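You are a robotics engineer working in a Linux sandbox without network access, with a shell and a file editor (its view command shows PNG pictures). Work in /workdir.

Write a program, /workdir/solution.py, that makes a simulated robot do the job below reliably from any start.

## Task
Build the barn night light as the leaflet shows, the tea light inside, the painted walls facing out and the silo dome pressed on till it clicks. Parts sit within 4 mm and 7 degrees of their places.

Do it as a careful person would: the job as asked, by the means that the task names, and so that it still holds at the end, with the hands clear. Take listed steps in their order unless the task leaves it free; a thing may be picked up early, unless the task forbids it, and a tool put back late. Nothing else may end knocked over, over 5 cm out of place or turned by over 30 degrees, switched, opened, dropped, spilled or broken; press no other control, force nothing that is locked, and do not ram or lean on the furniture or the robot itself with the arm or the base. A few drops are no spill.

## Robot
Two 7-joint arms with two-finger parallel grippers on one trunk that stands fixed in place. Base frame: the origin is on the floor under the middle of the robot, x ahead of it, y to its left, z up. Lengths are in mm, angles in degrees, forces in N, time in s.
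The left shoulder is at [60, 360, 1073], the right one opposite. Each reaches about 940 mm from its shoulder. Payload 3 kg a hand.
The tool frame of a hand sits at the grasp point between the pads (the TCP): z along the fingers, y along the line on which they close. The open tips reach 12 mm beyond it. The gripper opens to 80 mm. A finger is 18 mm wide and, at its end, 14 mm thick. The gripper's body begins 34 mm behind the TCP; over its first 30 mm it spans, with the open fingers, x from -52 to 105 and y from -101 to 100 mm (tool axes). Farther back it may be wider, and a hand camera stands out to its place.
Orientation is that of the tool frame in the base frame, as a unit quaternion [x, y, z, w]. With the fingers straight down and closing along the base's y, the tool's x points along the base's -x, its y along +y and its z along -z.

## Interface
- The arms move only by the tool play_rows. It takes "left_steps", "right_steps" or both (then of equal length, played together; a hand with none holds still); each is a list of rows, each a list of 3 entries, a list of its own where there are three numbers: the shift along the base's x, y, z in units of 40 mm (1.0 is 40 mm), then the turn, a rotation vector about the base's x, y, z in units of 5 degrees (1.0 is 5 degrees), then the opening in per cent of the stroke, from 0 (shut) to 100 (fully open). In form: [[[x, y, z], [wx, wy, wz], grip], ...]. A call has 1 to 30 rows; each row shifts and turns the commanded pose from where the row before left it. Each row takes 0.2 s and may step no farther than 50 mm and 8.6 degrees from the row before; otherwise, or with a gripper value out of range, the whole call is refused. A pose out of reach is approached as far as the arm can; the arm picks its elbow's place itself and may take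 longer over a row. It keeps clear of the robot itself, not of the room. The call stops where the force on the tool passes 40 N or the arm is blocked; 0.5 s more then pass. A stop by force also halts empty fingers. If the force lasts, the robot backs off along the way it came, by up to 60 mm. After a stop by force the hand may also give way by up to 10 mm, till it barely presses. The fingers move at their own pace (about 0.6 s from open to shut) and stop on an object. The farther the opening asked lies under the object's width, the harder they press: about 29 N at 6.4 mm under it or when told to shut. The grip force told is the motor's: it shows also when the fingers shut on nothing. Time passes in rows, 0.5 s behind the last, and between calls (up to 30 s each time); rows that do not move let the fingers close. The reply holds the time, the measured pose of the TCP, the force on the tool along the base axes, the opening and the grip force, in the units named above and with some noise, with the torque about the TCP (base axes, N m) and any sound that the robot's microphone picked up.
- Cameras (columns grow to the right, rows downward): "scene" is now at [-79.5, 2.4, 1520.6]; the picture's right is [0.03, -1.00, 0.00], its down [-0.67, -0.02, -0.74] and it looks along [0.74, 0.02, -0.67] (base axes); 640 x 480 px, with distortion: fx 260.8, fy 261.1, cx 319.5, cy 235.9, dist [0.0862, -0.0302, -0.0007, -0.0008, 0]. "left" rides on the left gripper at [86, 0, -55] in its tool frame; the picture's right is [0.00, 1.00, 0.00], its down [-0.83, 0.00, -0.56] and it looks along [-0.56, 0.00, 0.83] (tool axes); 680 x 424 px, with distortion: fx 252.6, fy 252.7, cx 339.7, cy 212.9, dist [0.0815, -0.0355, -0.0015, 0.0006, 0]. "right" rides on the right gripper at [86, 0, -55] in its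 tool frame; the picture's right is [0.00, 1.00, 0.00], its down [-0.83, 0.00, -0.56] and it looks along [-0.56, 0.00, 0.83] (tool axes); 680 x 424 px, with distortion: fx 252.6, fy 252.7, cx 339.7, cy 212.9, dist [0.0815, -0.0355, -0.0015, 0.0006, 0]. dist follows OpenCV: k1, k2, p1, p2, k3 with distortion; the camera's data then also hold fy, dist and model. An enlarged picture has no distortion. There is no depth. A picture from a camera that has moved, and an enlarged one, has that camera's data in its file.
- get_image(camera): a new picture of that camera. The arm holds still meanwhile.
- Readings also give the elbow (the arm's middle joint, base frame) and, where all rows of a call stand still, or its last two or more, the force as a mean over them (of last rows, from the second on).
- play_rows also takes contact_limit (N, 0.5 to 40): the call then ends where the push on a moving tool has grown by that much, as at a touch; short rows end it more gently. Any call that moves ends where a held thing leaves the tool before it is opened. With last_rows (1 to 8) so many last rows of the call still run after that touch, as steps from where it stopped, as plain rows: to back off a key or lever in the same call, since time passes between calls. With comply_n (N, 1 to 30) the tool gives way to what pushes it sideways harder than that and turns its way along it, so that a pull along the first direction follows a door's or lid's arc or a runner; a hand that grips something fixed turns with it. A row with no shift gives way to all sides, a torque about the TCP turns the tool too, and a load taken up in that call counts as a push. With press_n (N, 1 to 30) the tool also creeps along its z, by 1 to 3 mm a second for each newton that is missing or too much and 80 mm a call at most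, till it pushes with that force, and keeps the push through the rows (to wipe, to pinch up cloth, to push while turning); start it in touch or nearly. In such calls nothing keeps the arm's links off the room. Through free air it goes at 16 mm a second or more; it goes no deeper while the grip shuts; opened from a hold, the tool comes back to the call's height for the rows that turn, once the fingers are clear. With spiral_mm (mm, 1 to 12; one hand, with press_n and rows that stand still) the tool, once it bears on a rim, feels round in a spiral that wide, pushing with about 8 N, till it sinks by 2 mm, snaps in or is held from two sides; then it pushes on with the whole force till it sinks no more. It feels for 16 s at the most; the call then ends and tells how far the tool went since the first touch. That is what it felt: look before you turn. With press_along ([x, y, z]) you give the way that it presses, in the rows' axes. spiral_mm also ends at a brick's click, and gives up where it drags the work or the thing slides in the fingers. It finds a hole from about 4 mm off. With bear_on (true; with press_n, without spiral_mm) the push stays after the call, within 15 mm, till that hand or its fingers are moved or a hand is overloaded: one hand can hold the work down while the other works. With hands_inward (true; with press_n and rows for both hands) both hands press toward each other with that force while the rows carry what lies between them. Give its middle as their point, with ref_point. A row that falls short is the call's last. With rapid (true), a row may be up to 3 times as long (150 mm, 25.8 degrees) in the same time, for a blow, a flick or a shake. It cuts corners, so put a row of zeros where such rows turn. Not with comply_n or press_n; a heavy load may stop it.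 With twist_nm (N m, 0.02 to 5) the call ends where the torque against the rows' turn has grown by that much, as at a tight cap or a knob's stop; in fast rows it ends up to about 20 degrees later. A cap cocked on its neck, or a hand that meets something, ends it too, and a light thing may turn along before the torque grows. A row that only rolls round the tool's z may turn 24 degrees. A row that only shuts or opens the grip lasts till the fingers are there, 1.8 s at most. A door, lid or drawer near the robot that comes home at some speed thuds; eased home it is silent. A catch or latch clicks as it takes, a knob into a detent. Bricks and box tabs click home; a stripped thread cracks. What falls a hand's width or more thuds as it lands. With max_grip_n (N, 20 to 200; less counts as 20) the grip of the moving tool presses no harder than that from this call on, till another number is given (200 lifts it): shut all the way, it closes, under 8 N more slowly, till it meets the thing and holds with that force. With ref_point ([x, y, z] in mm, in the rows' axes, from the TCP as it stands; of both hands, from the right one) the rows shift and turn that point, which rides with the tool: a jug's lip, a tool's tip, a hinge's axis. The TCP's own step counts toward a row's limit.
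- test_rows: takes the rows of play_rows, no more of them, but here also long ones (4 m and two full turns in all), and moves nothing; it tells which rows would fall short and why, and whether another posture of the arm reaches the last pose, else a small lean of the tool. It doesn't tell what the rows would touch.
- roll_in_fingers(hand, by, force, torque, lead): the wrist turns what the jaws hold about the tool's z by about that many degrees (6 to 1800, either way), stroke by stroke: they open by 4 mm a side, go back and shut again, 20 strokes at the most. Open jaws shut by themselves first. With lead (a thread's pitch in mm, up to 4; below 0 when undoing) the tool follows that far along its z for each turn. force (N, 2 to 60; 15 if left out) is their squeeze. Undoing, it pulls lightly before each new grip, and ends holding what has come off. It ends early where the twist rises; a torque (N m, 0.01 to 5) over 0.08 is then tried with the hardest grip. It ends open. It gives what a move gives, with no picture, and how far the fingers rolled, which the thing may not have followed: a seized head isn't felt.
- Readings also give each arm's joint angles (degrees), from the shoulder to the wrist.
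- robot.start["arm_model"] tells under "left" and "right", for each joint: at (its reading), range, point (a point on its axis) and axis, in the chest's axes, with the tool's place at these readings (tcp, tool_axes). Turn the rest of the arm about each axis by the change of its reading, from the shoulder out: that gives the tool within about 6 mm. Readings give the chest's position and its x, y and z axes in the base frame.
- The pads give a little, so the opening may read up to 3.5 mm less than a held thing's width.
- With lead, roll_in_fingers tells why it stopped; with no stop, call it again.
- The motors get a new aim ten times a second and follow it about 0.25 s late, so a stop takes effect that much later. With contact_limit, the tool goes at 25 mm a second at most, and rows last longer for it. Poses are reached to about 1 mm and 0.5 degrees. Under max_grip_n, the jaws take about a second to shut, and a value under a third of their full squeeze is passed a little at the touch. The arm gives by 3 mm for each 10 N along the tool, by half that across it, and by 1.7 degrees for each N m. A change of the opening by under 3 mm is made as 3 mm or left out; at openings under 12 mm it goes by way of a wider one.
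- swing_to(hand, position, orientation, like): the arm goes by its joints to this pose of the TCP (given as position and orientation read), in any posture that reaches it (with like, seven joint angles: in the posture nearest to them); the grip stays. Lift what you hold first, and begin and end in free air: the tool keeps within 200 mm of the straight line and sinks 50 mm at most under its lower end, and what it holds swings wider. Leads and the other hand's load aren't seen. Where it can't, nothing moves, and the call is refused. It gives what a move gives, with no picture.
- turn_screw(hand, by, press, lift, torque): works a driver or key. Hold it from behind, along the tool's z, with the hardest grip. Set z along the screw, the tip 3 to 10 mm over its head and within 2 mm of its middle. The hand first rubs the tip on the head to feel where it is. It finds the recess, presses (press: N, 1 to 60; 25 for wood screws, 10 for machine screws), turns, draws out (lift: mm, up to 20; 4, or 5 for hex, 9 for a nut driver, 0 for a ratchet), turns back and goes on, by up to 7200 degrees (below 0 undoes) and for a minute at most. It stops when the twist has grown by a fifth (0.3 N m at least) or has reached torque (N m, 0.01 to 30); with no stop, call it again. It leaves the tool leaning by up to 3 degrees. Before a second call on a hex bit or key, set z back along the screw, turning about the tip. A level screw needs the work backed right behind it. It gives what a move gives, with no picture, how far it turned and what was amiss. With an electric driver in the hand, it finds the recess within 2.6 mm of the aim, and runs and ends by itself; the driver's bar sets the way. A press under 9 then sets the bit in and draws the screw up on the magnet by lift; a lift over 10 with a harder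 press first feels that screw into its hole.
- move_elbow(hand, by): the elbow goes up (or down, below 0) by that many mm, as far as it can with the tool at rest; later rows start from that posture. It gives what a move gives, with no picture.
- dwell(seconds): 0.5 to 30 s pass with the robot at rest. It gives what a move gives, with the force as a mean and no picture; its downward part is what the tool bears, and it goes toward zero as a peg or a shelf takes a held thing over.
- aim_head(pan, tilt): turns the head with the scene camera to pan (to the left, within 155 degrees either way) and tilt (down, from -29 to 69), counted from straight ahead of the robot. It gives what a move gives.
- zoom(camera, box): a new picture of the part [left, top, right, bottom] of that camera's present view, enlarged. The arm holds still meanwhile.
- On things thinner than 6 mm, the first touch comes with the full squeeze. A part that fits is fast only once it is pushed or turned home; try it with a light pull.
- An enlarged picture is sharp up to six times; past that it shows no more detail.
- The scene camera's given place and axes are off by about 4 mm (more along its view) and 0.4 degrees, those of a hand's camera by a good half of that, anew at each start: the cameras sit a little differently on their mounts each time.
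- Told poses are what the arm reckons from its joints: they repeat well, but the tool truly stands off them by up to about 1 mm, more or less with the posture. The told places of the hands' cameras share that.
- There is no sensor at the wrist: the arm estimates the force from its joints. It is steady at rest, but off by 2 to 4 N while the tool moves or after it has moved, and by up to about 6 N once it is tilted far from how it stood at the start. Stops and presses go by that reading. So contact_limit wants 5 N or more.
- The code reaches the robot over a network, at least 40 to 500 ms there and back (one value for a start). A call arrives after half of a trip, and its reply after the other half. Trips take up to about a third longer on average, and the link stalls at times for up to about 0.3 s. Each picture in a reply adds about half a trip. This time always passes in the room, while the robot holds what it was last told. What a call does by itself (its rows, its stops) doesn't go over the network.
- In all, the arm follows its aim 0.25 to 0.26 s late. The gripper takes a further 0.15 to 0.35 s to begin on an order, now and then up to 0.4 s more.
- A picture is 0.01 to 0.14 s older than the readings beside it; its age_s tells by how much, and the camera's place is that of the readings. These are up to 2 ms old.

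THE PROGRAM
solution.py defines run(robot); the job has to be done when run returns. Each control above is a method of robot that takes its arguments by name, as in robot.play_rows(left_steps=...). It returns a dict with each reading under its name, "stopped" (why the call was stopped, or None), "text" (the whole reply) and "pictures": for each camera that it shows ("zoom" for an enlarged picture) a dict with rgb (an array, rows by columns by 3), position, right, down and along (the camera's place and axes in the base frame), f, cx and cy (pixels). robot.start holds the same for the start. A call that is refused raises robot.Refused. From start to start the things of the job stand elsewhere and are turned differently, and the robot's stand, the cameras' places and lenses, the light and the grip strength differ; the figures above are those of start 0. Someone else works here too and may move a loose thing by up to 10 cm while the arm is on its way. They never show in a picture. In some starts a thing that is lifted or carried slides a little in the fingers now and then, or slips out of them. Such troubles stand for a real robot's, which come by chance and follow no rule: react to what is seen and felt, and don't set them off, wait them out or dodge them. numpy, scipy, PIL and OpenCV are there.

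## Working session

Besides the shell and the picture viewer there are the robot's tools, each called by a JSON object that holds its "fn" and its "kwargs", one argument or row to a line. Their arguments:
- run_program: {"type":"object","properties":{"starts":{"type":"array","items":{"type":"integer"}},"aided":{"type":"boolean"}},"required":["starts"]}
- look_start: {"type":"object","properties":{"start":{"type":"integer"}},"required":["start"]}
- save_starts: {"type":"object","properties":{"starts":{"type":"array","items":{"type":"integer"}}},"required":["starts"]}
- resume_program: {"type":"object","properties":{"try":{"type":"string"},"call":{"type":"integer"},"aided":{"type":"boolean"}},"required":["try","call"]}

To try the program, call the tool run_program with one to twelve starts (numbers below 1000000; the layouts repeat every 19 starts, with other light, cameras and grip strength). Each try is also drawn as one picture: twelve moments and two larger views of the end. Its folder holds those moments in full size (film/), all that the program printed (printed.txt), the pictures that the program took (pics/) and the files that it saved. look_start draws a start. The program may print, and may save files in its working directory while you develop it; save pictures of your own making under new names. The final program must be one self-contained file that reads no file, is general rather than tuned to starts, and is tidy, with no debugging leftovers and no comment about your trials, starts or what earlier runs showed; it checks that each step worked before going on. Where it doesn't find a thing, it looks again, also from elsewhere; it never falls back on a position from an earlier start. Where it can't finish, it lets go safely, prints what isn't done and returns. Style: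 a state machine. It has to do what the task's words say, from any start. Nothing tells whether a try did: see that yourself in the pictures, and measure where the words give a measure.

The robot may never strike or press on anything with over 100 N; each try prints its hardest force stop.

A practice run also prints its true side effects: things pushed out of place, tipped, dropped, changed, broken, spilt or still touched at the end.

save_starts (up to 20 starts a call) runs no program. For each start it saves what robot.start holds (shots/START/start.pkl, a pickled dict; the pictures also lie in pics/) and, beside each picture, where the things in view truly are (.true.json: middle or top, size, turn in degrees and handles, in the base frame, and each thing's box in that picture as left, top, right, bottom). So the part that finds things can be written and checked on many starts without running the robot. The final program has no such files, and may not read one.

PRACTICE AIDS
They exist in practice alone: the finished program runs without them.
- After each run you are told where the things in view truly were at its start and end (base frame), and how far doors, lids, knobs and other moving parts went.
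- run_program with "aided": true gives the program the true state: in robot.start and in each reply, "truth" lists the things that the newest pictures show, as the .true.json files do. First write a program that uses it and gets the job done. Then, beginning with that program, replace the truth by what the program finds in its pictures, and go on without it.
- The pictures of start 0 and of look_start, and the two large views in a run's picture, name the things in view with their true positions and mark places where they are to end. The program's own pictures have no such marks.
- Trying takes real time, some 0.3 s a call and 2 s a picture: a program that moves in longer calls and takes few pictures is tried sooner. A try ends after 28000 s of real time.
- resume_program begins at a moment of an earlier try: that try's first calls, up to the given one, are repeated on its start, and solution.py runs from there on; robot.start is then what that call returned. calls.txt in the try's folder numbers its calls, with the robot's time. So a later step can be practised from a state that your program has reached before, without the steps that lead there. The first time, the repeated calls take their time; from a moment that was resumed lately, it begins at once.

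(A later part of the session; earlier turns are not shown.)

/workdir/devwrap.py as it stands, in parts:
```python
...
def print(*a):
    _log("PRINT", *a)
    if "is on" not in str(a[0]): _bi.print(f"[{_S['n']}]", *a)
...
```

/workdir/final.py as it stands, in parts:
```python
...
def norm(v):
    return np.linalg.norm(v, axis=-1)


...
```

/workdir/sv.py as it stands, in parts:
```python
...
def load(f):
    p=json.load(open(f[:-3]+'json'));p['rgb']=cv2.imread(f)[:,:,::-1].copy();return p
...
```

View /workdir/m2.png

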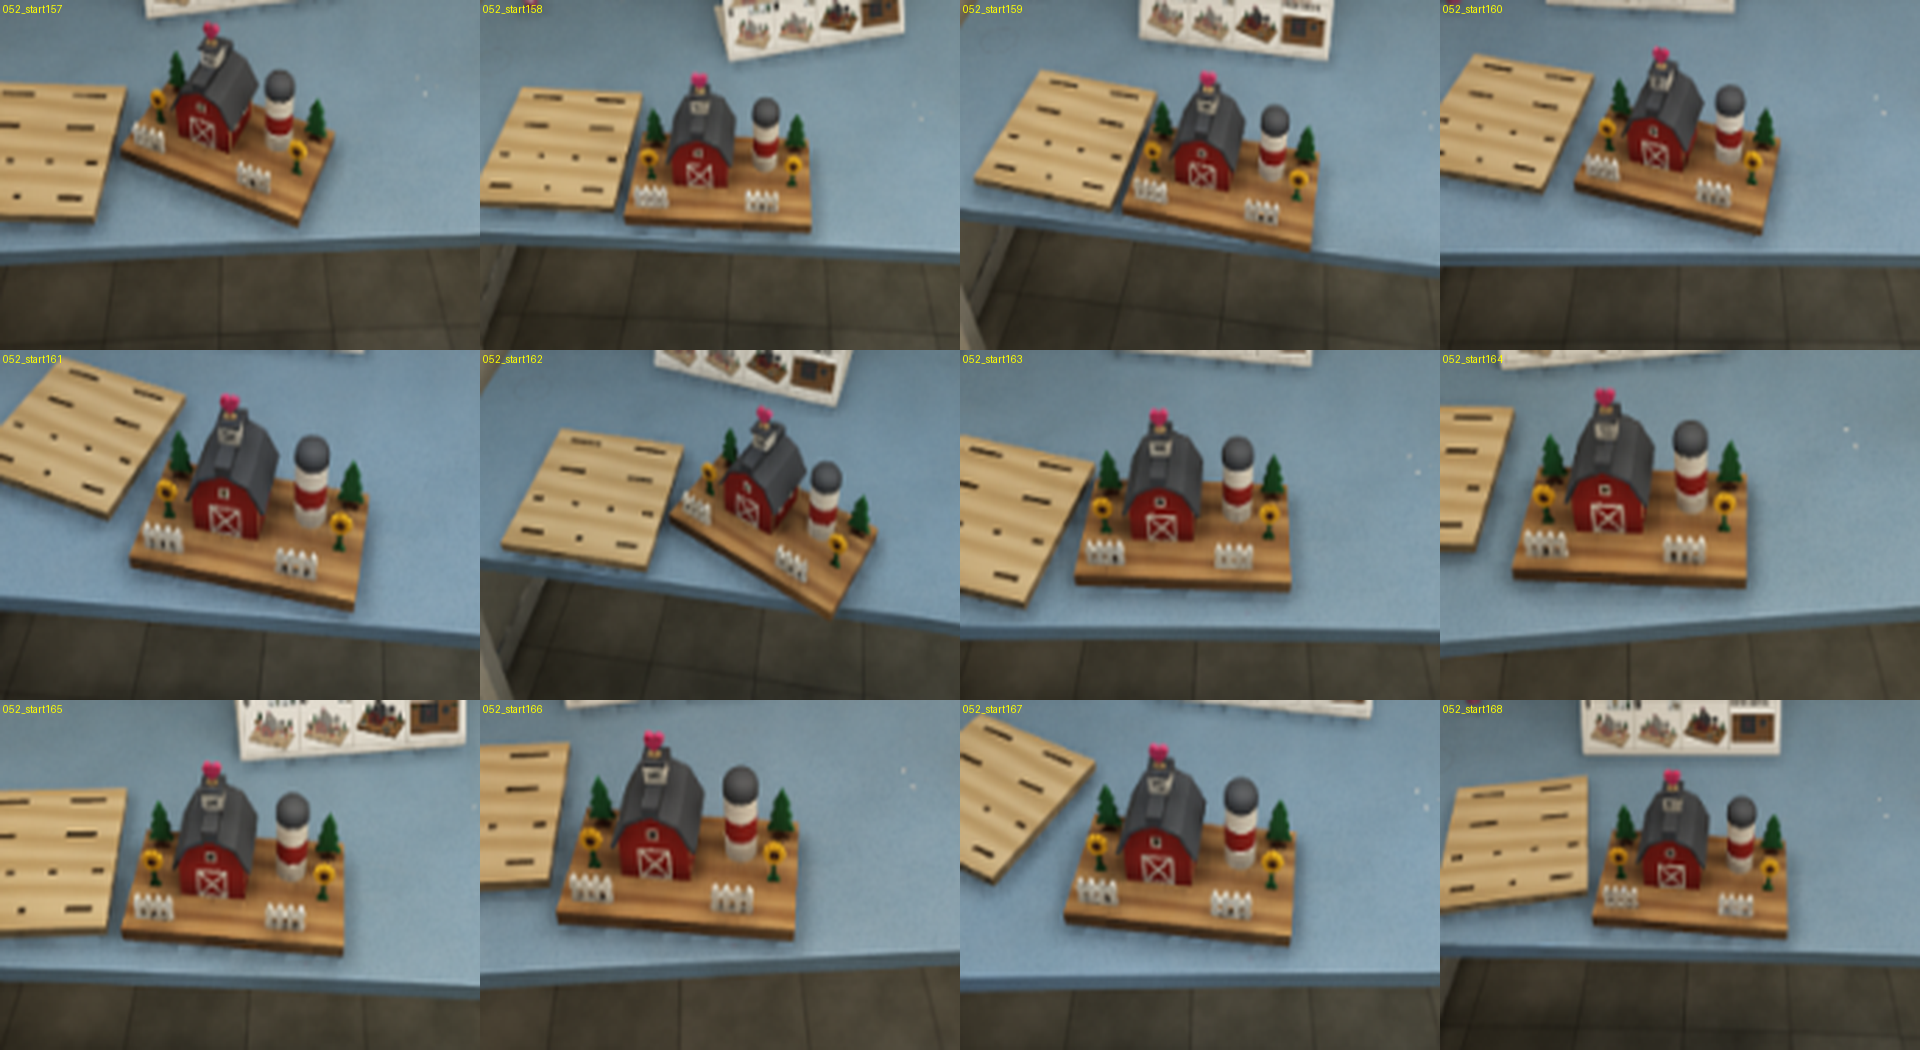

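View /workdir/m.png

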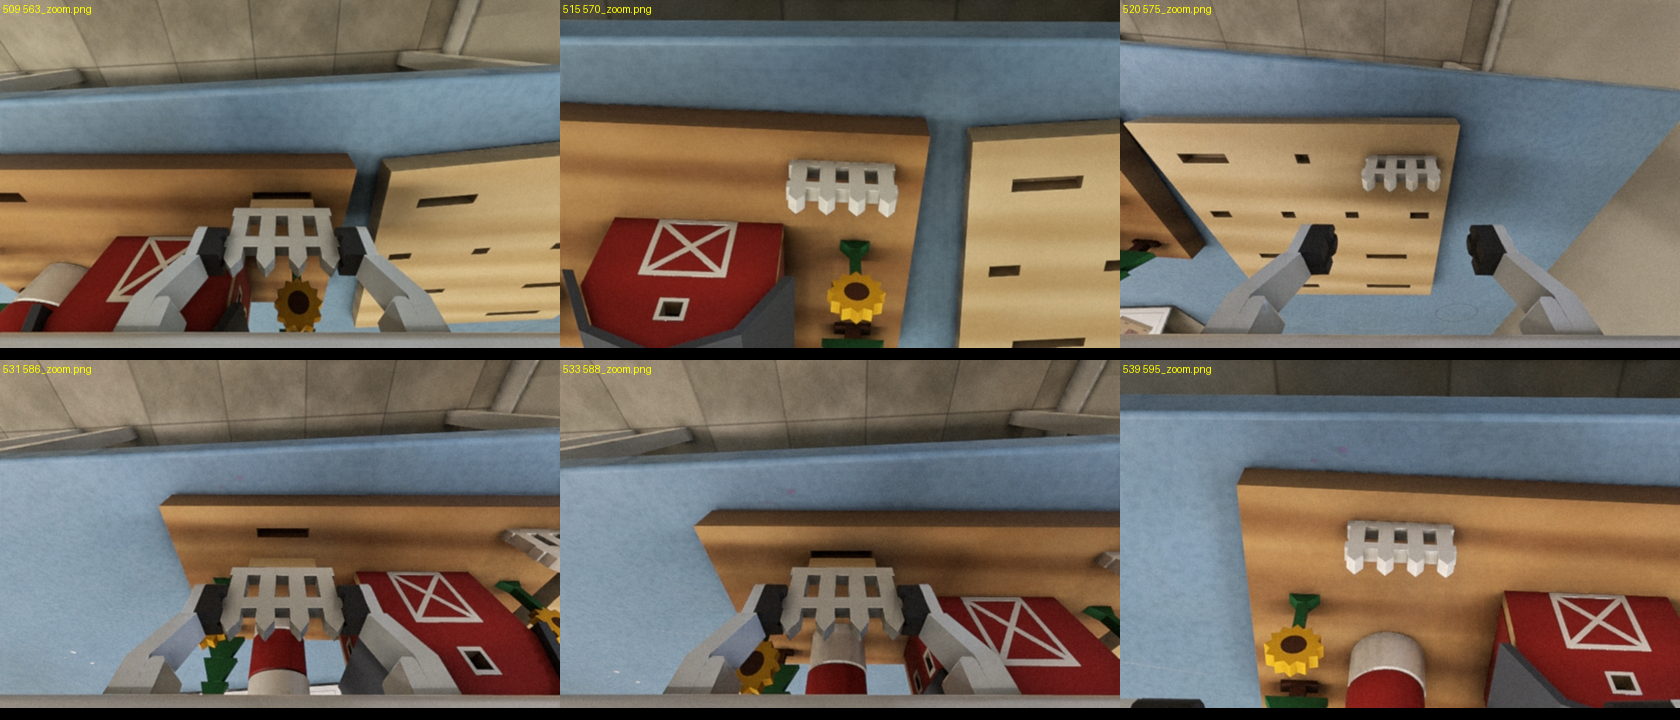

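```bash
cd /workdir && cat > chk52.py <<'EOF'
import numpy as np,glob,json,os
from PIL import Image,ImageDraw
# x y yaw: board, back gable, front gable, L wall, R wall, L pine, R pine, L sun, R sun, R fence, L fence, tea, roof, cupola, heart, ring
E={157:"714 96 -111 789 105 69 706 136 -111 763 162 159 732 80 -21 814 195 -111 720 -50 -111 748 217 -111 655 -19 -111 626 50 -111 694 227 -111 748 120 0 748 121 -111 748 121 -111 749 121 -111 716 12 0",
158:"656 74 -91 722 108 89 634 109 -91 679 153 179 678 65 -1 715 201 -91 712 -61 -91 645 199 -91 640 -54 -91 589 0 -91 592 190 -91 679 108 0 679 109 -91 679 108 -91 679 108 -91 687 -4 0",
159:"631 19 -100 702 42 80 615 57 -100 666 93 170 651 6 -10 710 135 -100 665 -123 -100 641 144 -100 595 -105 -100 553 -44 -100 586 143 -100 659 50 0 659 49 -100 659 49 -100 659 48 -100 649 -63 0",
160:"692 74 -103 764 94 77 678 113 -103 731 146 167 712 60 -13 777 187 -102 720 -69 -103 708 199 -102 651 -48 -103 612 15 -102 653 201 -103 722 103 0 722 104 -103 722 103 -102 722 103 -102 707 -9 0",
161:"660 47 -101 732 70 79 645 86 -101 696 121 169 680 34 -11 741 163 -100 693 -95 -100 671 172 -100 623 -76 -100 582 -15 -100 616 172 -100 689 77 0 689 77 -100 689 78 -100 689 78 -100 678 -36 0",
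162:"667 -24 -121 742 -29 59 666 17 -121 727 32 149 681 -44 -32 783 55 -121 647 -169 -121 722 89 -121 588 -127 -121 572 -54 -121 670 108 -121 705 -6 0 705 -6 -121 705 -6 -121 705 -6 -121 654 -108 0",
163:"669 91 -90 735 126 90 647 126 -90 691 170 180 691 82 0 727 219 -90 727 -43 -90 657 216 -90 655 -37 -90 603 16 -90 603 206 -90 692 125 0 692 126 -90 691 127 -90 691 127 -90 701 13 0",
164:"689 129 -91 756 164 89 667 165 -91 712 208 179 711 120 -1 749 257 -91 746 -5 -91 679 255 -91 674 2 -90 622 55 -91 624 245 -91 712 163 0 712 164 -91 713 164 -90 713 163 -90 720 50 0",
165:"656 68 -93 724 100 87 635 104 -93 682 146 177 678 58 -3 721 193 -93 707 -69 -94 651 194 -93 635 -59 -93 586 -3 -93 596 186 87 680 101 0 680 102 -93 680 102 -93 680 103 -94 684 -11 0",
166:"683 114 -93 751 146 87 663 150 -93 709 192 177 704 104 -3 747 239 -93 735 -23 -93 678 239 -93 663 -13 -93 614 43 -93 623 232 -93 708 148 0 707 148 -93 708 147 -93 708 147 -94 712 35 0",
167:"674 86 -95 743 116 85 655 123 -95 702 163 175 695 75 -5 742 209 -95 720 -52 -95 672 212 -95 649 -40 -95 601 18 -95 618 206 -95 699 119 0 698 119 -95 698 119 -95 698 118 -95 699 5 0",
168:"644 49 -93 712 81 87 623 85 -93 669 127 177 666 39 -3 707 174 -93 696 -87 -93 638 175 -92 624 -78 -92 574 -23 -93 583 167 -93 668 83 0 667 83 -93 667 83 -93 667 83 -93 672 -30 0"}
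n=np.nan
S=np.array([(-35,66,180),(-35,-22,0),(-79,22,-90),(9,22,90),(-128,58,0),(134,58,0),(-125,-12,0),(128,-14,0),(75,-66,0),(-115,-66,0),(-35,22,n),(-35,22,0),(-35,22,0),(-35,22,0),(78,32,n)])
ims=[]
for k,s in E.items():
    a=np.array(s.split(),float).reshape(-1,3);b,p=a[0],a[1:]
    z=((p[:,:2]-b[:2])@(1,1j))*np.exp(-1j*np.radians(b[2]))
    t=np.sort(np.nan_to_num(abs((p[:,2]-b[2]-S[:,2]+180)%360-180)))
    print(k,'worst mm %.1f'%abs(z-S[:,:2]@(1,1j)).max(),'two worst deg',t[-2:])
    fs=sorted(glob.glob(f'runs/052_start{k}/pics/*_zoom.png'),key=lambda f:int(os.path.basename(f).split('_')[0]))
    J=[json.load(open(f[:-3]+'json')) for f in fs];P=np.array([j['position'] for j in J])
    near=(np.linalg.norm(P[:,:2]-p[-1,:2],axis=1)<115)&(P[:,2]>915)&(P[:,2]<1010)
    i=[i for i in range(1,len(fs)) if near[i] and near[i-1] and 22<P[i-1,2]-P[i,2]<32 and (P[max(i-4,0),2]>1400)][-1]
    for f in fs[i:i+3]:
        im=Image.open(f).convert('RGB').resize((320,200));ImageDraw.Draw(im).text((3,3),f'{k} {os.path.basename(f)}',fill=(255,255,0));ims.append(im)
m=Image.new('RGB',(1920,1200))
for i,im in enumerate(ims): m.paste(im,(320*(i%6),200*(i//6)))
m.save('m3.png')
EOF
python3 chk52.py
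```

```text
157 worst mm 1.9 two worst deg [0. 0.]
158 worst mm 1.2 two worst deg [0. 0.]
159 worst mm 1.7 two worst deg [0. 0.]
160 worst mm 1.7 two worst deg [1. 1.]
161 worst mm 1.7 two worst deg [1. 1.]
162 worst mm 1.3 two worst deg [0. 1.]
163 worst mm 1.4 two worst deg [0. 0.]
164 worst mm 1.7 two worst deg [1. 1.]
165 worst mm 1.2 two worst deg [  1. 180.]
166 worst mm 1.4 two worst deg [0. 1.]
167 worst mm 1.4 two worst deg [0. 0.]
168 worst mm 1.6 two worst deg [1. 1.]
```

View /workdir/m3.png

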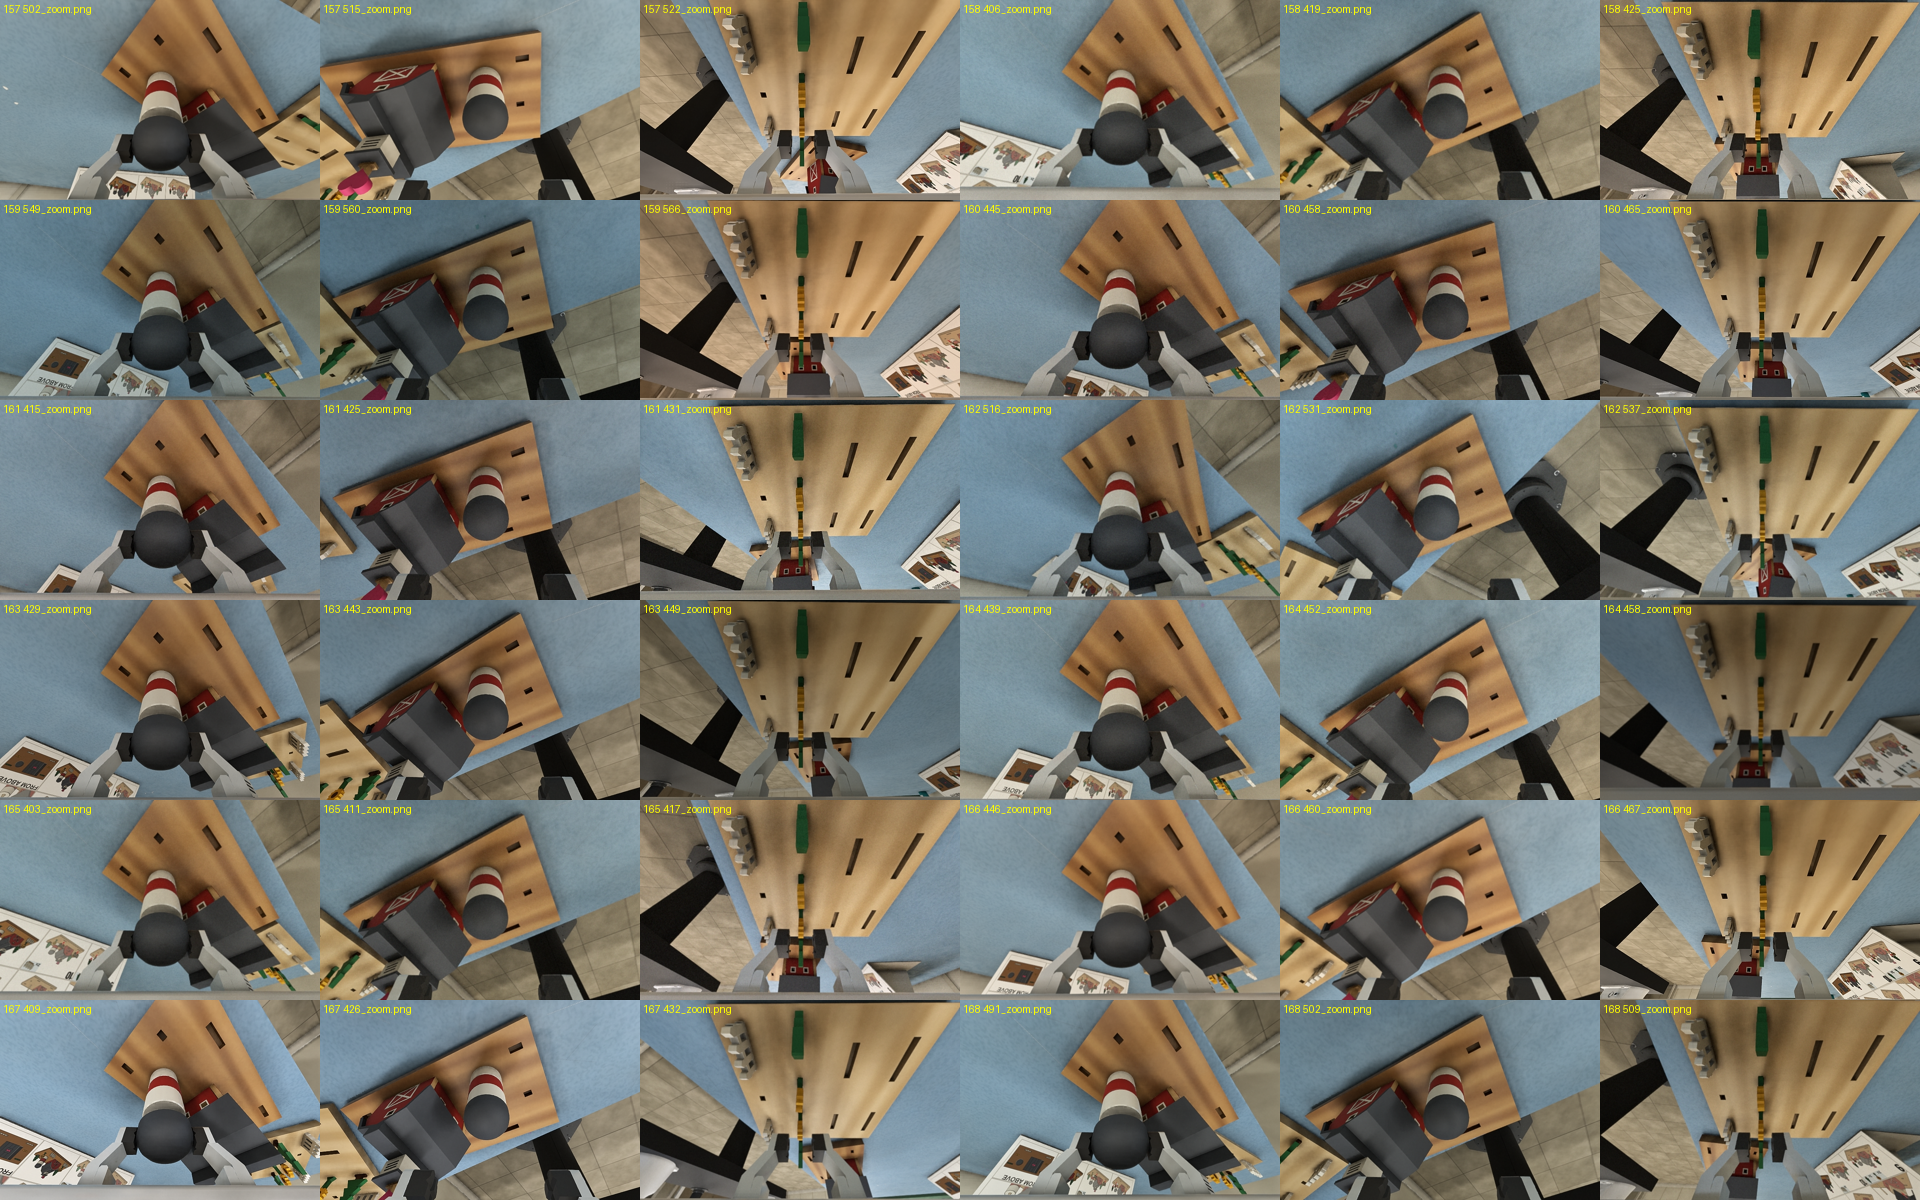

